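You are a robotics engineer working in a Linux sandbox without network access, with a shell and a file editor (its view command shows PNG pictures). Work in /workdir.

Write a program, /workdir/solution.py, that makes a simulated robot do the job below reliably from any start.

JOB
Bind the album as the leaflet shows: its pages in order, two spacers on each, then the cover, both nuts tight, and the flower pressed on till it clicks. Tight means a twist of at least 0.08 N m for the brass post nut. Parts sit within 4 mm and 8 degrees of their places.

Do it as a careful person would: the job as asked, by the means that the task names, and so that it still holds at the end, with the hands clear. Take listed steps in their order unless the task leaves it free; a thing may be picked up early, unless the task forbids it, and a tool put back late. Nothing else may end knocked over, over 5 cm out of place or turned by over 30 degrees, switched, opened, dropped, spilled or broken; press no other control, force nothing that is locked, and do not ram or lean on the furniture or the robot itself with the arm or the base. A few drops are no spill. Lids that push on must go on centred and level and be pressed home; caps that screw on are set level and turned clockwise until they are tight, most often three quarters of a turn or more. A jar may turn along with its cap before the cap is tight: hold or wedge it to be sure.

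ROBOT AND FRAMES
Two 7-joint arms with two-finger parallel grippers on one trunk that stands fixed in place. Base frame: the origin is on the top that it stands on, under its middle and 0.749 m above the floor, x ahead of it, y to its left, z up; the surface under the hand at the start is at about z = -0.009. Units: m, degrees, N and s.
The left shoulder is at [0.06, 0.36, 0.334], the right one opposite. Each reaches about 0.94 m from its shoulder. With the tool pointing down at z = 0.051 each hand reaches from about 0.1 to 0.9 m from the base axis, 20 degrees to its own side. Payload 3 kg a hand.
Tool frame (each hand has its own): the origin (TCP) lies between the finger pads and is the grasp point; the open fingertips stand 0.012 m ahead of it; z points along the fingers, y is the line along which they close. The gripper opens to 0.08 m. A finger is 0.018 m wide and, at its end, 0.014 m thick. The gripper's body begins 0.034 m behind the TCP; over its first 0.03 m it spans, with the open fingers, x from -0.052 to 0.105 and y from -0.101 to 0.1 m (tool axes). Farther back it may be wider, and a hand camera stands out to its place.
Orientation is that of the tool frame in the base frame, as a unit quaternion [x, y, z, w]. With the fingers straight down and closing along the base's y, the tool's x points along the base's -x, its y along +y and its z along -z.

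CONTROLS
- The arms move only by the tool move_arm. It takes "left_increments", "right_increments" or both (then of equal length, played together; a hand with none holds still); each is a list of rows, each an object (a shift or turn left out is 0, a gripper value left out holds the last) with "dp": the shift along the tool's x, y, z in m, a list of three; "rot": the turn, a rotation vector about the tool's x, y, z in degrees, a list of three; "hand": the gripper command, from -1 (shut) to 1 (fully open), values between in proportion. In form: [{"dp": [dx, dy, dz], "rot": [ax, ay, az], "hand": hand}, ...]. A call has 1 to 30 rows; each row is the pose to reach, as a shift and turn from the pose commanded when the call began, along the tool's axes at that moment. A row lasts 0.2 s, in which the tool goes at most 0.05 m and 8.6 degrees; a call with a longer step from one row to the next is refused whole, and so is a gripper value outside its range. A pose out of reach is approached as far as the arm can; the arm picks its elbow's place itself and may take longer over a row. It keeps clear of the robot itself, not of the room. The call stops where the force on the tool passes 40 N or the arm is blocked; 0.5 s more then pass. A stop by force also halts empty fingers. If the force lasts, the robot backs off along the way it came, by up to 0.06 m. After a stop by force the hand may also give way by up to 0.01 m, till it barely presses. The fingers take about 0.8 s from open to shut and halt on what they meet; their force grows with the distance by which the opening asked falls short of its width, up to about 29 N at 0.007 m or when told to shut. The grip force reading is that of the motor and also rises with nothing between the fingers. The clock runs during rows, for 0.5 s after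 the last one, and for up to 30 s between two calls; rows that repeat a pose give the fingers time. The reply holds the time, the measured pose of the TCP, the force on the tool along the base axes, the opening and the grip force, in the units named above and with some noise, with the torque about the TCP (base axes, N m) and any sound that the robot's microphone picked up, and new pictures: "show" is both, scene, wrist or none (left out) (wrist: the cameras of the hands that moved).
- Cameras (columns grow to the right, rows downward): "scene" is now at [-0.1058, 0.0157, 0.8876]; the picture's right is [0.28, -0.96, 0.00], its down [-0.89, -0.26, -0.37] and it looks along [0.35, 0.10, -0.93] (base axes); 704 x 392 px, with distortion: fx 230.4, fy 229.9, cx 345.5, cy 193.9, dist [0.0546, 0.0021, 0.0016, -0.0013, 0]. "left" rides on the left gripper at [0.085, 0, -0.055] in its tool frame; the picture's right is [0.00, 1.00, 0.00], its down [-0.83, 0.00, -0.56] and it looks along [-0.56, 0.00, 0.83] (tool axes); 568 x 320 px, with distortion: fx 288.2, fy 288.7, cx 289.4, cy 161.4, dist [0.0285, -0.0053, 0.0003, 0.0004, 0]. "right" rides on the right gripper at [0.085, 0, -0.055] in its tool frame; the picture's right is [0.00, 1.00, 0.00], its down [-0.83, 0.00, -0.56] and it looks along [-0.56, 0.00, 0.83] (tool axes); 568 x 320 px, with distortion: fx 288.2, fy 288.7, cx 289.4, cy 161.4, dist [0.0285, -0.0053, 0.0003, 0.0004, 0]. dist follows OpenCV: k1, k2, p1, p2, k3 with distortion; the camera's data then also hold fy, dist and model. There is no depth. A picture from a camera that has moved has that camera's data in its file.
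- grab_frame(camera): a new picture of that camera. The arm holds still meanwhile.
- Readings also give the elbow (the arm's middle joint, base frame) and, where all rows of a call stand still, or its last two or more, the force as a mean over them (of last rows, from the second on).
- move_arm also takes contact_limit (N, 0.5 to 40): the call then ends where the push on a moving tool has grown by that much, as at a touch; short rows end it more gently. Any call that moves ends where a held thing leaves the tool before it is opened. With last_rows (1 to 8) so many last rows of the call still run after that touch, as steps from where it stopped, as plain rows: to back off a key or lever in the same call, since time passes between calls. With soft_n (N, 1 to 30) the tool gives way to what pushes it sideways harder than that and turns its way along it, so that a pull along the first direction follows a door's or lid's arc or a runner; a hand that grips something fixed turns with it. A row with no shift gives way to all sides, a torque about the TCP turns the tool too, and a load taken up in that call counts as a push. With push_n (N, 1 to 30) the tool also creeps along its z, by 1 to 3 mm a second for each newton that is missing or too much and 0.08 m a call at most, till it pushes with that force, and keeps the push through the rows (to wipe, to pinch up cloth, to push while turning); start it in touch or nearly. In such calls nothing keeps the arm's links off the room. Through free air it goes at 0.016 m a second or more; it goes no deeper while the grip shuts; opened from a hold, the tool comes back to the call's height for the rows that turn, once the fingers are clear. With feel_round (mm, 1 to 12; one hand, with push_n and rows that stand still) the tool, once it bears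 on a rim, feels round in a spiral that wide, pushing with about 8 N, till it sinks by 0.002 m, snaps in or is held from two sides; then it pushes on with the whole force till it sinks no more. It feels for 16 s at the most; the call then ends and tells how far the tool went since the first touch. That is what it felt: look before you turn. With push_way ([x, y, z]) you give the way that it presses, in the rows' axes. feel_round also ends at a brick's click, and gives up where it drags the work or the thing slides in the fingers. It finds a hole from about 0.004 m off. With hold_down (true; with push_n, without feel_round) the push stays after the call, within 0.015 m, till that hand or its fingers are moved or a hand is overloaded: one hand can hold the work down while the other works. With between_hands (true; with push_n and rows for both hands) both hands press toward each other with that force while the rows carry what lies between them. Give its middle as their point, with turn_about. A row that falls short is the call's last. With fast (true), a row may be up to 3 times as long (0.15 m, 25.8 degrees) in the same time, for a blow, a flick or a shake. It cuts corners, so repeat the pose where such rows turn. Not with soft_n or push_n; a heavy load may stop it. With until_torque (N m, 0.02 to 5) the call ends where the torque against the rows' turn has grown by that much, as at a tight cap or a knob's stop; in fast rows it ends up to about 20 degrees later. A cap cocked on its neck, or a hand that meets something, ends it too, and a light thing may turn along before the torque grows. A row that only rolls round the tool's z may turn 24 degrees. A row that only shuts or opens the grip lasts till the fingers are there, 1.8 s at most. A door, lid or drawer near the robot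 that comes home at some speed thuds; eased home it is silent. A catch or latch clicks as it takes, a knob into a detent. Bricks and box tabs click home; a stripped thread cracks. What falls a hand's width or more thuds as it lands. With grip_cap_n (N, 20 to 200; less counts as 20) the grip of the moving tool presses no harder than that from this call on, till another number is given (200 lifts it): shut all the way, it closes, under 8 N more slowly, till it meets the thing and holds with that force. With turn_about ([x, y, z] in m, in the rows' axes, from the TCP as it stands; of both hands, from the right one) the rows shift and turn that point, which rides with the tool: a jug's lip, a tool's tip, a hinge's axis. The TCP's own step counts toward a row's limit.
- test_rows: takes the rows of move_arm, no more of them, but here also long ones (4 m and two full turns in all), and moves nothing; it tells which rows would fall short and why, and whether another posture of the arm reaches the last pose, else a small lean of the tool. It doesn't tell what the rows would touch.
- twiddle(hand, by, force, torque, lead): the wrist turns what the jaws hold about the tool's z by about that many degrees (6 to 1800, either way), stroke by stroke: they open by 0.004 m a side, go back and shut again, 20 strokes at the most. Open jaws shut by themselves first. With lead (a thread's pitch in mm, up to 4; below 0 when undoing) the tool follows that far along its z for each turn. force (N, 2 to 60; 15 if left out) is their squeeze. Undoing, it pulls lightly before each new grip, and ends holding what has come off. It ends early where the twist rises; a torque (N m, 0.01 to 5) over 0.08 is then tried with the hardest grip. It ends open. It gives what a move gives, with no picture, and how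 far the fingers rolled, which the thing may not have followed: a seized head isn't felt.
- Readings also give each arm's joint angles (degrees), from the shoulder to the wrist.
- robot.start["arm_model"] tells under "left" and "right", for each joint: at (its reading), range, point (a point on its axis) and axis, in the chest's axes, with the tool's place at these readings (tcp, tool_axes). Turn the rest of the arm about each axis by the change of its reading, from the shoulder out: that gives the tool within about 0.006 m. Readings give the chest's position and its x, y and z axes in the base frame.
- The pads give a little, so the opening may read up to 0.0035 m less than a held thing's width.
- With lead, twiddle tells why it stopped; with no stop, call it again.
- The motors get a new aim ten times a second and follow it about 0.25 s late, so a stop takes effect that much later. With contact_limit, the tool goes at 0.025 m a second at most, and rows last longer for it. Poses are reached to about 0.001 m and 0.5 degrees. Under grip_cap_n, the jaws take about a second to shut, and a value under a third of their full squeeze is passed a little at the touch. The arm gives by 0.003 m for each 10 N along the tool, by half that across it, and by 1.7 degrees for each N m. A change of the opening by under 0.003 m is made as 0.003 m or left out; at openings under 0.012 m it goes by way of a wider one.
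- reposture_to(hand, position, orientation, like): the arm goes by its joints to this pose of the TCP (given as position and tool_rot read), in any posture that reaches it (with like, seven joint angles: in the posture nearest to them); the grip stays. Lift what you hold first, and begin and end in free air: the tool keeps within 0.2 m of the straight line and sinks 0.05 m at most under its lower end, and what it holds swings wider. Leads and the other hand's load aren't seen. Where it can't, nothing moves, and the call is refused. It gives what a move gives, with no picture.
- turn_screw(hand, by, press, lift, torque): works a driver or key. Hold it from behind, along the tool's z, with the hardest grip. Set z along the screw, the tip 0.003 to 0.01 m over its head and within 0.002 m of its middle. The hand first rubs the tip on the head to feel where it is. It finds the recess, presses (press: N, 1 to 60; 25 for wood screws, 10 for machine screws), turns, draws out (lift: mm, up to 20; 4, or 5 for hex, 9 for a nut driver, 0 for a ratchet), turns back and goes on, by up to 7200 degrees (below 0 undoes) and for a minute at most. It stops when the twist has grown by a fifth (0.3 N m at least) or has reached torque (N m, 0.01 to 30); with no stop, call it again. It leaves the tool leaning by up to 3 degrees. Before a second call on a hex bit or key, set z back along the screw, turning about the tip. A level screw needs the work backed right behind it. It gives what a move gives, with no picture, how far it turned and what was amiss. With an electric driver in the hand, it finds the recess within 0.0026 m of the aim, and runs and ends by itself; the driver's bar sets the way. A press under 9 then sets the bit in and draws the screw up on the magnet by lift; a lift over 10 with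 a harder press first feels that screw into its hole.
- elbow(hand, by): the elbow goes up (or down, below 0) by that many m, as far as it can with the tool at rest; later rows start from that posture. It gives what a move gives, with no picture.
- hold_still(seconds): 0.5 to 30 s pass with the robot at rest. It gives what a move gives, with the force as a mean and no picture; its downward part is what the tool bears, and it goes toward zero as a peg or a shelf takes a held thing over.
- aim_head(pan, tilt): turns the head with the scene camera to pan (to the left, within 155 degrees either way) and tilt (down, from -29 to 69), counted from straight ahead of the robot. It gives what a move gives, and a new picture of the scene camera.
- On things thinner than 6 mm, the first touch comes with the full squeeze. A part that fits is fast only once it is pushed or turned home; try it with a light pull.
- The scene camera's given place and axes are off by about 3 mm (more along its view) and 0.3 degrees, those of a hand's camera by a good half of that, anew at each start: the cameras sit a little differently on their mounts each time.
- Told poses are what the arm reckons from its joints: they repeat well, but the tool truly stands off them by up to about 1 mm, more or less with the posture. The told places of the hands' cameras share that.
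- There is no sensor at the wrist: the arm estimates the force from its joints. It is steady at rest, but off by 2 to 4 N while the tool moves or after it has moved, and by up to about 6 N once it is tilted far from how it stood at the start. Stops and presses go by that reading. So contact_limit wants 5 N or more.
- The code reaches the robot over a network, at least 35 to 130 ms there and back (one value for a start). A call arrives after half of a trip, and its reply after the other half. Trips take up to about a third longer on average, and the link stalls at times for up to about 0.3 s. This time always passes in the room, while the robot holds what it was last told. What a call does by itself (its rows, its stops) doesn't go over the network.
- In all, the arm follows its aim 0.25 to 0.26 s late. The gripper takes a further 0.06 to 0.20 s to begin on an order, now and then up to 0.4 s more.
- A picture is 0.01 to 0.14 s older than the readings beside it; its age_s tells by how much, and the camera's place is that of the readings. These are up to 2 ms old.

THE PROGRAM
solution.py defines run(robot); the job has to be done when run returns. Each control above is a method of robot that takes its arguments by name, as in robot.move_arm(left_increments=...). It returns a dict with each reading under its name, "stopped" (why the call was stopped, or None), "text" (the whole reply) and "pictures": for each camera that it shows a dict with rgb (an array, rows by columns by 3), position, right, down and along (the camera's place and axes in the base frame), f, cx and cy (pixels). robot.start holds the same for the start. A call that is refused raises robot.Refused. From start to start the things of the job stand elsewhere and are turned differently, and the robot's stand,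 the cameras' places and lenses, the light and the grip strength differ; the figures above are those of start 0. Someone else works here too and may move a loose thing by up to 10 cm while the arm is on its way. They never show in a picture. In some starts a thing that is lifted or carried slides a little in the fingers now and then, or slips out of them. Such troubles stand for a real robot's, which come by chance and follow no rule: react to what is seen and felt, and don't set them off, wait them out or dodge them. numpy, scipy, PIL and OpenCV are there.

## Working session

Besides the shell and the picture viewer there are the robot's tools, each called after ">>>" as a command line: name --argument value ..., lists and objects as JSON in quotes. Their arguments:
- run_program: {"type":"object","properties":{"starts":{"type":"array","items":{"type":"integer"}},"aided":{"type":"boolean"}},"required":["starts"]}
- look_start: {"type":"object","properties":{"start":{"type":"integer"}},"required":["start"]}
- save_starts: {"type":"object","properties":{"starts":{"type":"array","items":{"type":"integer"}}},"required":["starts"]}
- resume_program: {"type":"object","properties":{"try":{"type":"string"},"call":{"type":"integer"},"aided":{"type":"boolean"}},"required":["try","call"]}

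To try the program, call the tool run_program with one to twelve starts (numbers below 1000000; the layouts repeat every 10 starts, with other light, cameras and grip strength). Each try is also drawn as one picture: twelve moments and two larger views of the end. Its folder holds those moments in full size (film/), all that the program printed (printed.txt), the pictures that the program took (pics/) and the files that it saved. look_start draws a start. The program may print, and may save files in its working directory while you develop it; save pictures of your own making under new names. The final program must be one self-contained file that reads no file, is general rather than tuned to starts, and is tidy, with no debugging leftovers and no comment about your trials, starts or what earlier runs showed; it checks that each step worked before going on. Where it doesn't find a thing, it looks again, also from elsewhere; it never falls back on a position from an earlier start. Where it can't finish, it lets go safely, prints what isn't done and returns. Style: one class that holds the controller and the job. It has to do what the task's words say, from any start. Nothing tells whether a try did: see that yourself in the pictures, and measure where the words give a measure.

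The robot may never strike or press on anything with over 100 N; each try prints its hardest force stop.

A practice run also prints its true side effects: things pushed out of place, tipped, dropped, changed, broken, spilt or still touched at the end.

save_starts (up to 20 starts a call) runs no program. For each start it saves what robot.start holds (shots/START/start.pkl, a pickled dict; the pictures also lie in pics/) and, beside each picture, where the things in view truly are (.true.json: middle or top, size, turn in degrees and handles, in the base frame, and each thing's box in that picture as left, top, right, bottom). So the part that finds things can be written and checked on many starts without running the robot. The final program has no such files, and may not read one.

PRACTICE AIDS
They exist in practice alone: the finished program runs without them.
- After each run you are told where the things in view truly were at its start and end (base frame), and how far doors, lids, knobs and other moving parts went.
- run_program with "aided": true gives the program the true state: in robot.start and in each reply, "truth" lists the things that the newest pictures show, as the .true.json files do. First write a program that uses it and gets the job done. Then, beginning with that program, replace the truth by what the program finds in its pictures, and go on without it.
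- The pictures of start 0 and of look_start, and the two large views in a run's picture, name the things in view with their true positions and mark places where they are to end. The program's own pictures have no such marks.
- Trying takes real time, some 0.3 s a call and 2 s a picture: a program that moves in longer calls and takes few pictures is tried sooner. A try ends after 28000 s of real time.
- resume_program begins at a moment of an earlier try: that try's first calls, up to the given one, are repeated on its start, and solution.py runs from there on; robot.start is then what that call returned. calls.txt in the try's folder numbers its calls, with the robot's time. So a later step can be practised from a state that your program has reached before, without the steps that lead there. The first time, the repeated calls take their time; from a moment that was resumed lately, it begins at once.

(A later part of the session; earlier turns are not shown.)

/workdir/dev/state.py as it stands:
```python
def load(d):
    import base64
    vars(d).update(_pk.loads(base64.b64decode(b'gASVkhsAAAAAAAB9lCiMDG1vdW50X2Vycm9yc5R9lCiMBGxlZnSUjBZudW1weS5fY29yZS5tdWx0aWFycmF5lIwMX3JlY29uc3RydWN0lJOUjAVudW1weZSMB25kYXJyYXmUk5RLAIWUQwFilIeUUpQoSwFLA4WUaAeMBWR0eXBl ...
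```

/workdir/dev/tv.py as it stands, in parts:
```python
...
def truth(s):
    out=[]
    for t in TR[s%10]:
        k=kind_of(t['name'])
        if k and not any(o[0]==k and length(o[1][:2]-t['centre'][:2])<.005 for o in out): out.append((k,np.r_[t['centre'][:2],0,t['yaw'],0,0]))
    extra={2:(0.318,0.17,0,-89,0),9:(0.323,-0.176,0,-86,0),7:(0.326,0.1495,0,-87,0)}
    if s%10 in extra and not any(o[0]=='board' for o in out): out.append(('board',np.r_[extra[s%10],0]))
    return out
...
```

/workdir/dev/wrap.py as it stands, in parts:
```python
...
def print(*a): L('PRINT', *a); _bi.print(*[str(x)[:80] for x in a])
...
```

```bash
cd /workdir; cat lg pp; for r in 123 126 136 127; do echo == $r; f=$(ls runs/037_start$r/log.txt runs/037_start$r/*/log.txt 2>/dev/null | head -1); grep -n -E "^SURVEY cpu|thing " $f | awk '/SURVEY/{n++} n<=1' | cut -c1-110; done; python - <<'E'
import pickle
t=pickle.load(open('dev/truth.pkl','rb'))
print(type(t), list(t)[:12] if isinstance(t,dict) else len(t))
E
```

```text
#!/bin/bash
# lg run fromcall tocall
awk -v a=$2 -v b=$3 '/^  #/{n=substr($1,2)+0} n>=a&&n<=b' /workdir/runs/${1/_/_start}/log.txt | sed "s/'//g; s/move_arm //; s/contact_limit/cl/; s/reposture_to/rep/; s/TEXT stopped.*STOP/STOP/; s/, rot: \[-\?0\.[0-9], -\?0\.[0-9], -\?0\.[0-9]\]//; s/  */ /g; s/(.... \?. \?hand): //" | cut -c1-${W:-200}
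#!/usr/bin/env python3
# pp run n1 n2 ... : grid of the program's pictures -> v/a.png
import sys,glob,cv2,numpy as np,os
sys.path.insert(0,'/workdir/dev'); from u import grid,picpath
ims=[]; run=None
for a in sys.argv[1:]:
    if '_' in a: run=a; continue
    f=picpath(run,int(a))
    im=cv2.imread(f); im=(255*(im/255.)**.8).astype(np.uint8); cv2.putText(im,f'{run} {a}',(4,16),0,.55,(255,255,255),2); ims.append(im)
cols=int(os.environ.get('C',min(3,len(ims)))); grid(ims,cols,'a',float(os.environ.get('S',0.75)))
== 123
39:SURVEY cpu 44.3 table -0.003766777124742073 board [341.42 247.52  -3.77 -96.92   0.     0.  ] {'left': arra
40:    thing cover [354.1   61.9   -3.77  60.52   0.     0.  ] 1.00
41:    thing blue [304.96 666.71  -3.77  17.51   0.     0.  ] 0.99
42:    thing pink [494.62 646.69  -3.77  12.56   0.     0.  ] 1.00
43:    thing green [ 399.98 -189.79   -3.77   12.7     0.      0.  ] 0.98
44:    thing yellow [239.45 438.98  -3.77  18.33   0.     0.  ] 0.95
45:    thing orange [446.26 447.16  -3.77 -93.93   0.     0.  ] 0.84
46:    thing spacer [382.37 361.79  -3.77   0.     0.     0.  ] 1.00
47:    thing spacer [226.67 -61.92  -3.77   0.     0.     0.  ] 1.00
48:    thing spacer [438.37 162.11  -3.77   0.     0.     0.  ] 1.00
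49:    thing flower [ 148.56 -250.73   -3.77   -8.7     0.      0.  ] 1.00
50:    thing spacer [199.83 312.52  -3.77   0.     0.     0.  ] 1.00
51:    thing spacer [ 91.1  118.03  -3.77   0.     0.     0.  ] 1.00
52:    thing spacer [149.09 255.03  -3.77   0.     0.     0.  ] 1.00
53:    thing spacer [193.5  248.39  -3.77   0.     0.     0.  ] 1.00
54:    thing spacer [52.21 -3.65 -3.77  0.    0.    0.  ] 0.89
55:    thing nut [ 208.51 -124.5    -3.77    0.      0.      0.  ] 0.80
56:    thing spacer [ 293.87 -130.18   -3.77    0.      0.      0.  ] 0.75
57:    thing spacer [ 259.06 -105.43   -3.77    0.      0.      0.  ] 0.75
== 126
39:SURVEY cpu 44.8 table -0.0064798902593015215 board [365.2  432.8   -6.48 -91.47   0.     0.  ] {'left': arr
40:    thing pink [ 412.69  598.74   -6.48 -153.35    0.      0.  ] 0.99
41:    thing cover [428.95 226.74  -6.48 -87.63   0.     0.  ] 0.98
42:    thing blue [ 277.18  775.77   -6.48 -112.31    0.      0.  ] 0.98
43:    thing orange [206.59 604.47  -6.48   3.31   0.     0.  ] 0.98
44:    thing green [420.68 -53.65  -6.48 176.85   0.     0.  ] 0.96
45:    thing yellow [ 194.01  454.69   -6.48 -106.32    0.      0.  ] 0.92
46:    thing flower [390.76  92.49  -6.48 -15.26   0.     0.  ] 1.00
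47:    thing nut [160.48   2.71  -6.48   0.     0.     0.  ] 1.00
48:    thing spacer [445.8  428.99  -6.48   0.     0.     0.  ] 1.00
49:    thing spacer [297.72  92.23  -6.48   0.     0.     0.  ] 1.00
50:    thing spacer [342.54 123.55  -6.48   0.     0.     0.  ] 1.00
51:    thing spacer [382.33 330.2   -6.48   0.     0.     0.  ] 1.00
52:    thing spacer [343.4  295.13  -6.48   0.     0.     0.  ] 1.00
53:    thing spacer [302.77 525.68  -6.48   0.     0.     0.  ] 1.00
54:    thing nut [560.53 126.41  -6.48   0.     0.     0.  ] 1.00
55:    thing spacer [294.55 291.96  -6.48   0.     0.     0.  ] 1.00
56:    thing spacer [229.9  322.17  -6.48   0.     0.     0.  ] 1.00
57:    thing spacer [261.29 197.48  -6.48   0.     0.     0.  ] 1.00
58:    thing spacer [ 27.7  266.74  -6.48   0.     0.     0.  ] 0.71
== 136
39:SURVEY cpu 44.3 table -0.008960084313584322 board [370.36 435.46  -8.96 -91.57   0.     0.  ] {'left': arra
40:    thing pink [ 416.43  601.85   -8.96 -153.76    0.      0.  ] 0.99
41:    thing cover [430.71 228.1   -8.96 -87.79   0.     0.  ] 0.99
42:    thing blue [ 279.3   778.84   -8.96 -112.59    0.      0.  ] 0.98
43:    thing green [422.13 -53.15  -8.96 176.79   0.     0.  ] 0.97
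44:    thing orange [209.14 607.54  -8.96   2.9    0.     0.  ] 0.96
45:    thing yellow [ 195.69  457.17   -8.96 -106.72    0.      0.  ] 0.92
46:    thing flower [392.81  93.03  -8.96 -15.14   0.     0.  ] 1.00
47:    thing spacer [449.66 430.33  -8.96   0.     0.     0.  ] 1.00
48:    thing spacer [345.59 122.85  -8.96   0.     0.     0.  ] 1.00
49:    thing spacer [299.9   92.54  -8.96   0.     0.     0.  ] 1.00
50:    thing spacer [386.07 330.92  -8.96   0.     0.     0.  ] 1.00
51:    thing spacer [346.45 295.62  -8.96   0.     0.     0.  ] 1.00
52:    thing spacer [305.23 528.16  -8.96   0.     0.     0.  ] 1.00
53:    thing spacer [296.39 293.5   -8.96   0.     0.     0.  ] 1.00
54:    thing spacer [231.93 323.37  -8.96   0.     0.     0.  ] 1.00
55:    thing spacer [263.44 198.39  -8.96   0.     0.     0.  ] 1.00
56:    thing nut [562.28 125.8   -8.96   0.     0.     0.  ] 0.98
57:    thing spacer [45.43 -1.33 -8.96  0.    0.    0.  ] 0.81
== 127
39:SURVEY cpu 46.7 table 0.0010161835102006644 board [325.85 149.68   1.02 -86.51   0.     0.  ] {'left': arra
40:    thing blue [161.94 477.11   1.02  18.3    0.     0.  ] 0.98
41:    thing cover [372.8  -11.28   1.02 -94.58   0.     0.  ] 0.98
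42:    thing green [ 410.17 -256.5     1.02 -158.01    0.      0.  ] 0.97
43:    thing pink [446.81 545.75   1.02 -54.34   0.     0.  ] 0.88
44:    thing nut [275.76 -39.     1.02   0.     0.     0.  ] 1.00
45:    thing spacer [428.4  206.77   1.02   0.     0.     0.  ] 1.00
46:    thing spacer [130.22 -22.06   1.02   0.     0.     0.  ] 1.00
47:    thing spacer [202.64 -68.6    1.02   0.     0.     0.  ] 1.00
48:    thing spacer [ 299.04 -234.49    1.02    0.      0.      0.  ] 1.00
49:    thing spacer [ 296.99 -141.02    1.02    0.      0.      0.  ] 1.00
50:    thing spacer [108.49 -65.16   1.02   0.     0.     0.  ] 1.00
51:    thing spacer [ 471.36 -124.09    1.02    0.      0.      0.  ] 1.00
52:    thing spacer [442.5  124.14   1.02   0.     0.     0.  ] 1.00
53:    thing spacer [  88.31 -187.92    1.02    0.      0.      0.  ] 1.00
54:    thing spacer [ 76.69 191.06   1.02   0.     0.     0.  ] 1.00
55:    thing nut [ 254.28 -101.45    1.02    0.      0.      0.  ] 0.99
56:    thing flower [183.01  47.59   1.02   6.68   0.     0.  ] 0.95
<class 'dict'> [0, 1, 2, 3, 4, 5, 6, 7, 8, 9]
```

```bash
cd /workdir; cat src/c_vis.py
```

```text
# ---------------------------------------------------------------------------- outlines
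# An outline has one row for each point: its place (3), the normal that points away from the
# thing's colour (3), and how much lower the edge is seen where that side faces the camera.

def line_edge(start, end, normal, count, drop=0.0):
    return np.c_[np.linspace(start, end, count + 2)[1:-1], np.tile([*normal, drop], (count, 1))]


def box_edge(rectangle, z, drop=0.0, sense=1):
    x0, x1, y0, y1 = rectangle
    along, across = int((x1 - x0) / 0.004), int((y1 - y0) / 0.004)
    return np.vstack([line_edge((x0, y0, z), (x1, y0, z), (0, -sense, 0), along, drop),
                      line_edge((x0, y1, z), (x1, y1, z), (0, sense, 0), along, drop),
                      line_edge((x0, y0, z), (x0, y1, z), (-sense, 0, 0), across, drop),
                      line_edge((x1, y0, z), (x1, y1, z), (sense, 0, 0), across, drop)])


def round_edge(middle, radius, drop=0.0, sense=1, angles=range(0, 360, 12)):
    outward = rot_z(np.array(angles, float))[:, :, 0]
    return np.c_[middle + radius * outward, sense * outward, np.full(len(outward), drop)]


def outline_of(kind):
    long, wide, high = SIZE[kind]
    if part_of(kind) == 'flower':
        petals = [round_edge(rot_z(petal) @ (long / 2 - PETAL_RADIUS, 0, high), PETAL_RADIUS, high,
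                             angles=range(petal - 60, petal + 61, 30)) for petal in range(0, 360, 60)]
        heart = round_edge(up(high), HEART_RADIUS, sense=-1, angles=range(0, 360, 20))
        return np.vstack(petals if kind in UPTURNED else petals + [heart])
    if kind in ROUND:
        return round_edge(up(high), long / 2, high)
    edges = [box_edge((-long / 2, long / 2, -wide / 2, wide / 2), high, high)]
    if kind in SHEETS:
        edges += [round_edge(hole + up(high), HOLE_RADIUS, high, -1, range(0, 360, 30)) for hole in HOLES]
    if kind in PAGES:
        edges += [box_edge(PHOTO, high, sense=-1), box_edge(CAPTION, high, sense=-1)]
    return np.vstack(edges)


def outline_in(view, kind, pose):
    """The outline of a thing near this pose. That of a part on its edge depends on where it is seen from."""
    if kind not in EDGEWISE:
        return outline_of(kind)
    thick, wide, _ = SIZE[kind]
    if part_of(kind) == 'flower':  # only its upper rim is lit
        rim = box_edge((-thick / 2, thick / 2, -0.45 * wide, 0.45 * wide), 0)
        rim[:, 2] = 0.85 * wide - 1.4 * rim[:, 1] ** 2 / wide
        return rim
    ray = (view.position - on(pose, up(wide / 2))) @ axes_of(pose)
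    radial = round_edge(up(0), 1)[:, :3] @ rot_y(90)
    axial = np.outer(-np.sign(ray[0] * radial @ ray), (1, 0, 0))
    normals = np.cross(ray, np.cross(radial + axial, ray))
    return np.c_[(radial + up(1)) * wide / 2 + axial * thick / 2, normals / length(normals)[:, None], 0 * radial[:, 0]]


def leaflet_outline():
    wide, deep, high = LEAFLET
    side, foot, rise = np.array([wide / 2, 0, 0]), np.array([0, -deep / 2, 0]), np.array([0, LEAFLET_RUN, high])
    return np.vstack([line_edge(foot - side, foot + side, -rise / length(rise), 24),
                      line_edge(foot + rise - side, foot + rise + side, rise / length(rise), 24),
                      line_edge(foot - side, foot + rise - side, (-1, 0, 0), 18),
                      line_edge(foot + side, foot + rise + side, (1, 0, 0), 18)])


def fingertip_outline():
    """The far and the inner edge of each dark pad of the open gripper, in the tool frame."""
    return np.vstack([edge for side in (-1, 1) for edge in (
        line_edge((0.0085, 0.041 * side, 0.0095), (0.0085, 0.049 * side, 0.0095), (0.65, 0, 0.76), 6),
        line_edge((-0.0037, 0.04 * side, 0.0125), (-0.0057, 0.04 * side, 0.0095), (0, -side, 0), 6))])


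def pin_outline(height, bearing):
    """A post or the stud from its tip down, for a camera that looks along the bearing."""
    sides = [rot_z(bearing + turn)[:, 0] for turn in (-90, 90)]
    return np.vstack([line_edge(PIN_RADIUS * side - up(CHAMFER), PIN_RADIUS * side - up(height), side, 10)
                      for side in sides]
                     + [round_edge(-up(CHAMFER), PIN_RADIUS, angles=bearing + np.linspace(-70, 70, 14))])


# ---------------------------------------------------------------------------- pictures

CAMERA_PLACE = np.array([0.0852, 0, -0.0554])
CAMERA_AXES = np.array([(0, 1, 0), (-0.827, 0, -0.5622), (-0.5622, 0, 0.827)])
FINGER = np.array([(x, y, z) for x in (-0.011, 0.011)
                   for y, z in ((-0.001, 0.012), (0.015, 0.012), (-0.001, -0.01), (0.031, -0.026), (0.01, -0.034))])


def project(view, points):
    """The pixels of points; those far outside the field of view get (-1, -1)."""
    local = (np.asarray(points) - view.position).astype(np.float32) @ view.axes.T.astype(np.float32)
    depth = np.maximum(local[..., 2], 1e-3)
    x, y = local[..., 0] / depth, local[..., 1] / depth
    k1, k2, p1, p2, k3 = view.distortion
    r2 = np.minimum(x * x + y * y, 4)
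    gain = 1 + r2 * (k1 + r2 * (k2 + r2 * k3))
    pixels = np.stack([view.f * (x * gain + 2 * p1 * x * y + p2 * (r2 + 2 * x * x)) + view.cx,
                       view.fy * (y * gain + p1 * (r2 + 2 * y * y) + 2 * p2 * x * y) + view.cy], -1)
    return np.where((r2 < 4)[..., None], pixels, -1).astype(np.float32)


def sample(view, image, points):
    """The values of an image at a two-dimensional array of points; NaN where they aren't seen."""
    return cv2.remap(image, project(view, points), None, cv2.INTER_LINEAR, borderValue=(np.nan,) * 4)


def make_view(picture, gap=None, mount_error=(0, 0, 0), cast=1):
    """A picture as tones (log brightness, redness, yellowness), with its camera.

    For a hand's camera, gap is the opening of the fingers, which are blanked out."""
    rgb = (cv2.GaussianBlur(np.asarray(picture['rgb'], np.float32), (0, 0), 0.6) + 6) / cast
    mean = rgb.mean(2, keepdims=True)
    view = SimpleNamespace(
        tones=np.dstack([np.log(mean), np.diff(WOOD - rgb / mean)]),
        position=np.array(picture['position'], float),
        axes=np.array([picture['right'], picture['down'], picture['along']], float),
        f=picture['f'], fy=picture.get('fy', picture['f']), cx=picture['cx'], cy=picture['cy'],
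        distortion=[float(k) for k in picture.get('dist', [0] * 5)])
    view.tool_axes = view.axes.T @ CAMERA_AXES
    view.tcp = view.position - view.tool_axes @ CAMERA_PLACE
    view.position = view.position + view.tool_axes @ mount_error
    for side in (-1, 1) if gap is not None else ():
        corners = view.tcp + ((FINGER + (0, gap / 2, 0)) * (1, side, 1)) @ view.tool_axes.T
        cv2.fillConvexPoly(view.tones, cv2.convexHull(project(view, corners).round().astype(int)), (np.nan,) * 3)
    return view


def likeness(tones, kind):
    """An image that is higher on a thing of this kind than around it."""
    (light, red, yellow), kind = np.moveaxis(tones, -1, 0), part_of(kind)
    if kind in COLOURS:
        a, b = (float(c) for c in COLOURS[kind] / np.sum(np.square(COLOURS[kind])))
        return np.clip(a * red + b * yellow - np.abs(a * yellow - b * red), 0, 1)
    if kind == 'spacer':
        return 1.5 * np.minimum(red, 0.35) - light - 3 * np.maximum(np.abs(yellow) - 0.15, 0)
    if kind == 'nut':
        return 2 * np.maximum(yellow, 0) + 3 * np.maximum(light - GLARE, 0)
    if kind in ('flower', 'leaflet'):
        return light - 3 * np.hypot(red + 0.08, yellow + 0.16)
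    if kind == 'finger':
        return -np.exp(light) / 250
    return 0.7 * tones  # for things that shine or lie in deep shade: every change counts


def contrasts(view, image, outline, poses, reach):
    """For each pose and each point of an outline, the image just inside less the image just outside."""
    turn = axes_of(poses).transpose(0, 2, 1)
    points, normals = poses[:, None, :3] + outline[:, :3] @ turn, outline[:, 3:6] @ turn
    facing = np.sum(normals * (view.position - points), -1) > 0
    points = points - (facing * outline[:, 6])[..., None] * turn[:, None, 2]
    step = sample(view, image, points - reach * normals) - sample(view, image, points + reach * normals)
    return length(step) if image.ndim == 3 else step


def fit(views, kind, outline, pose, spread):
    """The pose near the given one at which the outline lies best on edges of that kind.

    Each view may have an outline of its own. Also gives the contrast that is found at each of their points."""
    images = [likeness(view.tones, kind) for view in views]
    outlines = np.broadcast_to(outline, (len(views), *np.shape(outline)[-2:]))
    pixel = np.mean([length(pose[:3] - view.position) / view.f for view in views])

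    def steps(poses, reach):
        return np.hstack([contrasts(*one, poses, reach) for one in zip(views, images, outlines)])

    dice = np.random.default_rng(0)
    lever = np.radians(length(outlines[..., :2]).max()) / 2
    scatter = np.diag(np.square(np.pad(spread, (0, 6 - len(spread)))))
    for _ in range(14):
        poses = dice.multivariate_normal(pose, scatter, 250, check_valid='ignore')
        doubt = np.max(np.sqrt(np.diag(scatter)) * (1, 1, 0.5, lever, lever, lever))
        edges = np.tanh(2 * steps(poses, np.clip(doubt, 1.2 * pixel, 8 * pixel)))
        usual = np.nansum(edges, 0) / np.maximum(np.isfinite(edges).sum(0), 1)
        score = np.where(np.isnan(edges), usual, edges).sum(1)
        best = poses[np.argsort(-score)[:25]]
        scatter = 0.7 * (best - pose).T @ (best - pose) / len(best) + 0.3 * scatter
        pose = best.mean(0)
    return pose, steps(pose[None], 2 * pixel)[0]


def support(steps, least):
    """The share of an outline's visible points that have an edge; nothing if most of it is hidden."""
    seen = steps[~np.isnan(steps)]
    return np.mean(seen > least) if len(seen) > 0.3 * len(steps) else 0.0


def top_view(view, z, cell):
    """The level plane at height z that a camera sees steeply enough: its points and their tones."""
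    reach = 1.7 * (view.position[2] - z)
    steps = np.arange(-reach, reach, cell)
    points = np.stack(np.meshgrid(view.position[0] + steps, view.position[1] + steps, z), -1)[:, :, 0]
    tones = sample(view, view.tones, points)
    tones[length(points[..., :2] - view.position[:2]) > reach] = np.nan
    x, y, wide, high = cv2.boundingRect(np.isfinite(tones[..., 0]).astype(np.uint8))
    return points[y:y + high + 1, x:x + wide + 1], tones[y:y + high + 1, x:x + wide + 1]


def peaks(image, apart, least, most):
    """Rows and columns of the highest local peaks of an image."""
    image = image.copy()
    for _ in range(most):
        _, value, _, (column, row) = cv2.minMaxLoc(image)
        if value < least:
            return
        yield row, column
        cv2.circle(image, (column, row), int(apart), least - 1, -1)


def sheet_stencil(kind, yaw, cell, half):
    """Weights that add up to 1 on a sheet's colour and to -1 where it can't be."""
    steps = np.arange(-half, half + 1) * cell
    x, y, _ = np.moveaxis(np.stack(np.meshgrid(steps, steps, 0), -1)[:, :, 0] @ rot_z(yaw), -1, 0)

    def within(x0, x1, y0, y1, rim=0.0):
        return (x > x0 - rim) & (x < x1 + rim) & (y > y0 - rim) & (y < y1 + rim)

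    long, wide, _ = SIZE[kind]
    border = (-long / 2, long / 2, -wide / 2, wide / 2)
    coloured, plain = within(*border), [within(*border, 0.009) & ~within(*border)]
    if kind in PAGES:
        plain.append(within(*CAPTION) | within(*CHIP))
        coloured &= ~within(*PHOTO)
    elif kind == 'cover':
        plain.append(within(*LABEL))
    coloured &= ~plain[-1]
    return (coloured / coloured.sum() - np.mean([part / part.sum() for part in plain], 0)).astype(np.float32)


def find_sheets(view, kinds, z):
    """Yields (kind, pose, score) for the sheets of these kinds that seem to lie at height z."""
    cell, half, room = 0.003, 31, 50
    points, tones = top_view(view, z + SIZE['cover'][2], cell)
    for kind in kinds:
        image = np.pad(np.nan_to_num(np.clip(2.5 * likeness(tones, kind) - 0.4, 0, 1), nan=0.2), room,
                       constant_values=0.2)
        for row, column in peaks(cv2.blur(image, (25, 25))[room:-room, room:-room], 25, 0.25, 3):
            patch = image[row:row + 2 * room + 1, column:column + 2 * room + 1]
            matches = {yaw: cv2.minMaxLoc(cv2.matchTemplate(patch, sheet_stencil(kind, yaw, cell, half), cv2.TM_CCORR))
                       for yaw in range(-180, 180, 6)}
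            yaw = max(matches, key=lambda turn: matches[turn][1])
            _, match, _, corner = matches[yaw]
            if match < 0.35:
                continue
            rough = level(np.r_[points[row, column, :2] + (np.array(corner) + half - room) * cell, z], yaw)
            pose, score = judge(view, kind, rough)
            yield kind, pose, match * score


def locate(views, kind, rough, doubt, height_doubt=0.0):
    """Fits the outline of a thing whose tilt is known."""
    turn = 5 if kind in EDGEWISE else {'spacer': 0, 'nut': 0, 'flower': 15}.get(part_of(kind), 2.5)
    return fit(views, kind, [outline_in(view, kind, rough) for view in views], rough, (doubt, doubt, height_doubt, turn))


def ring_tone(view, pose, radius):
    """The usual tone on a ring around a pose."""
    tones = sample(view, view.tones, on(pose, round_edge(up(0), radius)[None, :, :3]))[0]
    return np.nanmedian(tones, 0) if np.isfinite(tones).any() else tones[0]


def judge(view, kind, rough, doubt=0.002, any_face=False):
    """The pose of a thing near a rough one, and how much it looks like its kind there (0 to 1)."""
    pose, steps = locate([view], kind, rough, doubt)
    if part_of(kind) not in SMALL_PARTS or not support(steps, 0.1):
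        return pose, support(steps, 0.1)
    _, wide, high = SIZE[kind]
    middle, radius = (raised(pose, high / 2), 0.2 * wide) if kind in EDGEWISE else (raised(pose, high), 0.33 * wide)
    light, red, yellow = face = ring_tone(view, middle, radius)
    coloured = {'spacer': -0.1 < red < 0.6 and -0.3 < yellow < 0.25 and light < 4.9,
                'nut': (-0.4 if light > GLARE else -0.2) < red < 0.7 and likeness(face, 'nut') > 0.3,
                'flower': -0.25 < red < 0.15 and -0.35 < yellow < 0.05}[part_of(kind)]
    spot = ring_tone(view, middle, 0.001) - face  # a hole, nothing, or the flower's heart
    marked = any_face or {'spacer': spot[0] < 0.5, 'nut': all(abs(spot - (0.05, 0, 0.02)) < 0.15),
                          'flower': spot[2] > 0.12}.get(kind, True)
    return pose, (coloured and marked) * support(steps, max(0.12, 0.3 * np.nanmedian(steps)))


def find_small_parts(view, z, possible, any_face):
    """Yields (kind, pose, score) for the small parts that seem to lie at height z, where that is possible."""
    cell = 0.002
    points, tones = top_view(view, z + 0.005, cell)
    for kind in SMALL_PARTS:
        image = likeness(tones, kind)
        image = np.nan_to_num(image, nan=np.nanmedian(image))
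        radius = SIZE[kind][0] / 2 / cell
        blurred = cv2.GaussianBlur(image, (0, 0), radius / 2.5)
        around = [np.roll(blurred, np.round(2 * radius * rot_z(turn)[:2, 0]).astype(int), (0, 1))
                  for turn in range(0, 360, 30)]
        for row, column in peaks(blurred - np.sort(around, 0)[-2], 2 * radius, 0.12, 40):
            rough = level(np.r_[points[row, column, :2], z])
            if possible(rough[:3]):
                yield kind, *judge(view, kind, rough, any_face=any_face)


def merged(found):
    """One thing for each group of sightings at the same place, the surest first."""
    things = []
    for kind, pose, score in sorted((one for one in found if one[2] > 0.35), key=lambda one: -one[2]):
        same = [thing for thing in things if thing.kind == kind and length((thing.pose - pose)[:2]) < 0.8 * SIZE[kind][1]]
        if same:
            same[0].score += score
        else:
            things.append(SimpleNamespace(kind=kind, pose=pose, score=score))
    return sorted(things, key=lambda thing: -thing.score)


def nearest_views(views, kind, pose):
    """The four nearest views that show most of a thing, and steeply enough."""
    points = on(pose, outline_of(part_of(kind))[:, :3] * (1 if kind in SHEETS else 2))
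    middle = points.mean(0)
    good = [view for view in views if np.isfinite(sample(view, view.tones, points[None])).mean() > 0.9
            and length((view.position - middle)[:2]) < 1.7 * (view.position - middle)[2]]
    return sorted(good, key=lambda view: length(view.position - middle))[:4]


def agreement(views, kind, rough):
    """The pose of a thing by the nearest views that show it, and how well they all bear it out."""
    views = nearest_views(views, kind, rough)
    if not views:
        return rough, 0.0
    if kind in SHEETS:
        pose, steps = fit(views, kind, outline_of(kind), rough, (0.004, 0.004, 0.006, 2, 5, 5))
        return pose, support(steps, 0.1)
    pose, _ = locate(views, kind, rough, 0.001, 0.001 * (len(views) > 1))
    doubts = 0.15 * (len(views) == 1) + 0.3 * max(0.7 - sharpness(views, kind, pose), 0)
    return pose, np.mean([judge(view, kind, pose, 0.0007)[1] for view in views]) - doubts


def sharpness(views, kind, pose):
    """How exactly the outline of a thing lies on edges in the nearest views (up to 1)."""
    edges = [contrasts(view, likeness(view.tones, kind), outline_in(view, kind, pose), pose[None],
                       length(pose[:3] - view.position) / view.f) for view in nearest_views(views, kind, pose)]
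    return np.nanmean(np.tanh(2 * np.array(edges or [0.0])))


def lie_of(views, part, rough, score):
    """The kind and the pose of a small part that may have tipped over; score is how upright it looks."""
    close, edgewise, upturned = nearest_views(views, part, rough), f'edgewise {part}', f'upturned {part}'
    flat = upturned if upturned in UPTURNED and agreement(views, upturned, rough)[1] > score + 0.3 else part
    options = [(kind, locate(close, kind, turned(rough, turn), 0.002, 0.002)[0])
               for kind, turns in ((flat, [0]), (edgewise, range(0, 180, 30))) for turn in turns if close]
    return max(options, key=lambda one: sharpness(views, *one) - 0.12 * (one[0] == edgewise), default=(part, rough))


def find_pins(views, rough, tips, height):
    """The pose at which posts or the stud, with their tips at these points of it, are seen."""
    outlines = [np.vstack([pin_outline(height, heading(on(rough, tip) - view.position) - rough[3]) + np.pad(tip, (0, 4))
                           for tip in tips]) for view in views]
    pose, steps = fit(views, 'any', outlines, rough, (0.0015, 0.0015, 0.001, len(tips) - 1))
    if support(steps, 0.1) < 0.6:
        raise RuntimeError('the pin that it goes on is not in view')
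    return pose


def find_leaflet(overview, views, board):
    """The pose of the leaflet, which stands somewhere behind the board."""
    outline, found = leaflet_outline(), []
    for place in itertools.product((-0.075, -0.025, 0.025, 0.075), (0.23, 0.27), [0]):
        rough, _ = fit([overview], 'leaflet', outline, shifted(board, place), (0.015, 0.02, 0, 3))
        pose, steps = fit(views, 'leaflet', outline, rough, (0.006, 0.006, 0, 1))
        found.append((support(steps[~np.isnan(steps)], 0.1), pose))
    score, pose = max(found, key=lambda one: one[0])
    if score < 0.6:
        raise RuntimeError('the leaflet is not in view')
    return pose


def mount_error_of(pictures):
    """How far a hand's camera sits from its told place, in tool axes, by the open fingers in its pictures."""
    errors = []
    for view in map(make_view, pictures):
        outline = fingertip_outline()
        outline[:, :3], outline[:, 3:6] = outline[:, :3] @ view.tool_axes.T, outline[:, 3:6] @ view.tool_axes.T
        pose, _ = fit([view], 'finger', outline, level(view.tcp), (0.002, 0.002, 0.002))
        errors.append((view.tcp - pose[:3]) @ view.tool_axes)
    return np.median(errors, 0)


def cast_of(pictures):
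    """The colour cast of a camera, by pictures that show mostly the table."""
    rgb = np.array([picture['rgb'] for picture in pictures], np.float32) + 6
    return np.median(rgb / rgb.mean(-1, keepdims=True), (0, 1, 2)) / WOOD
```

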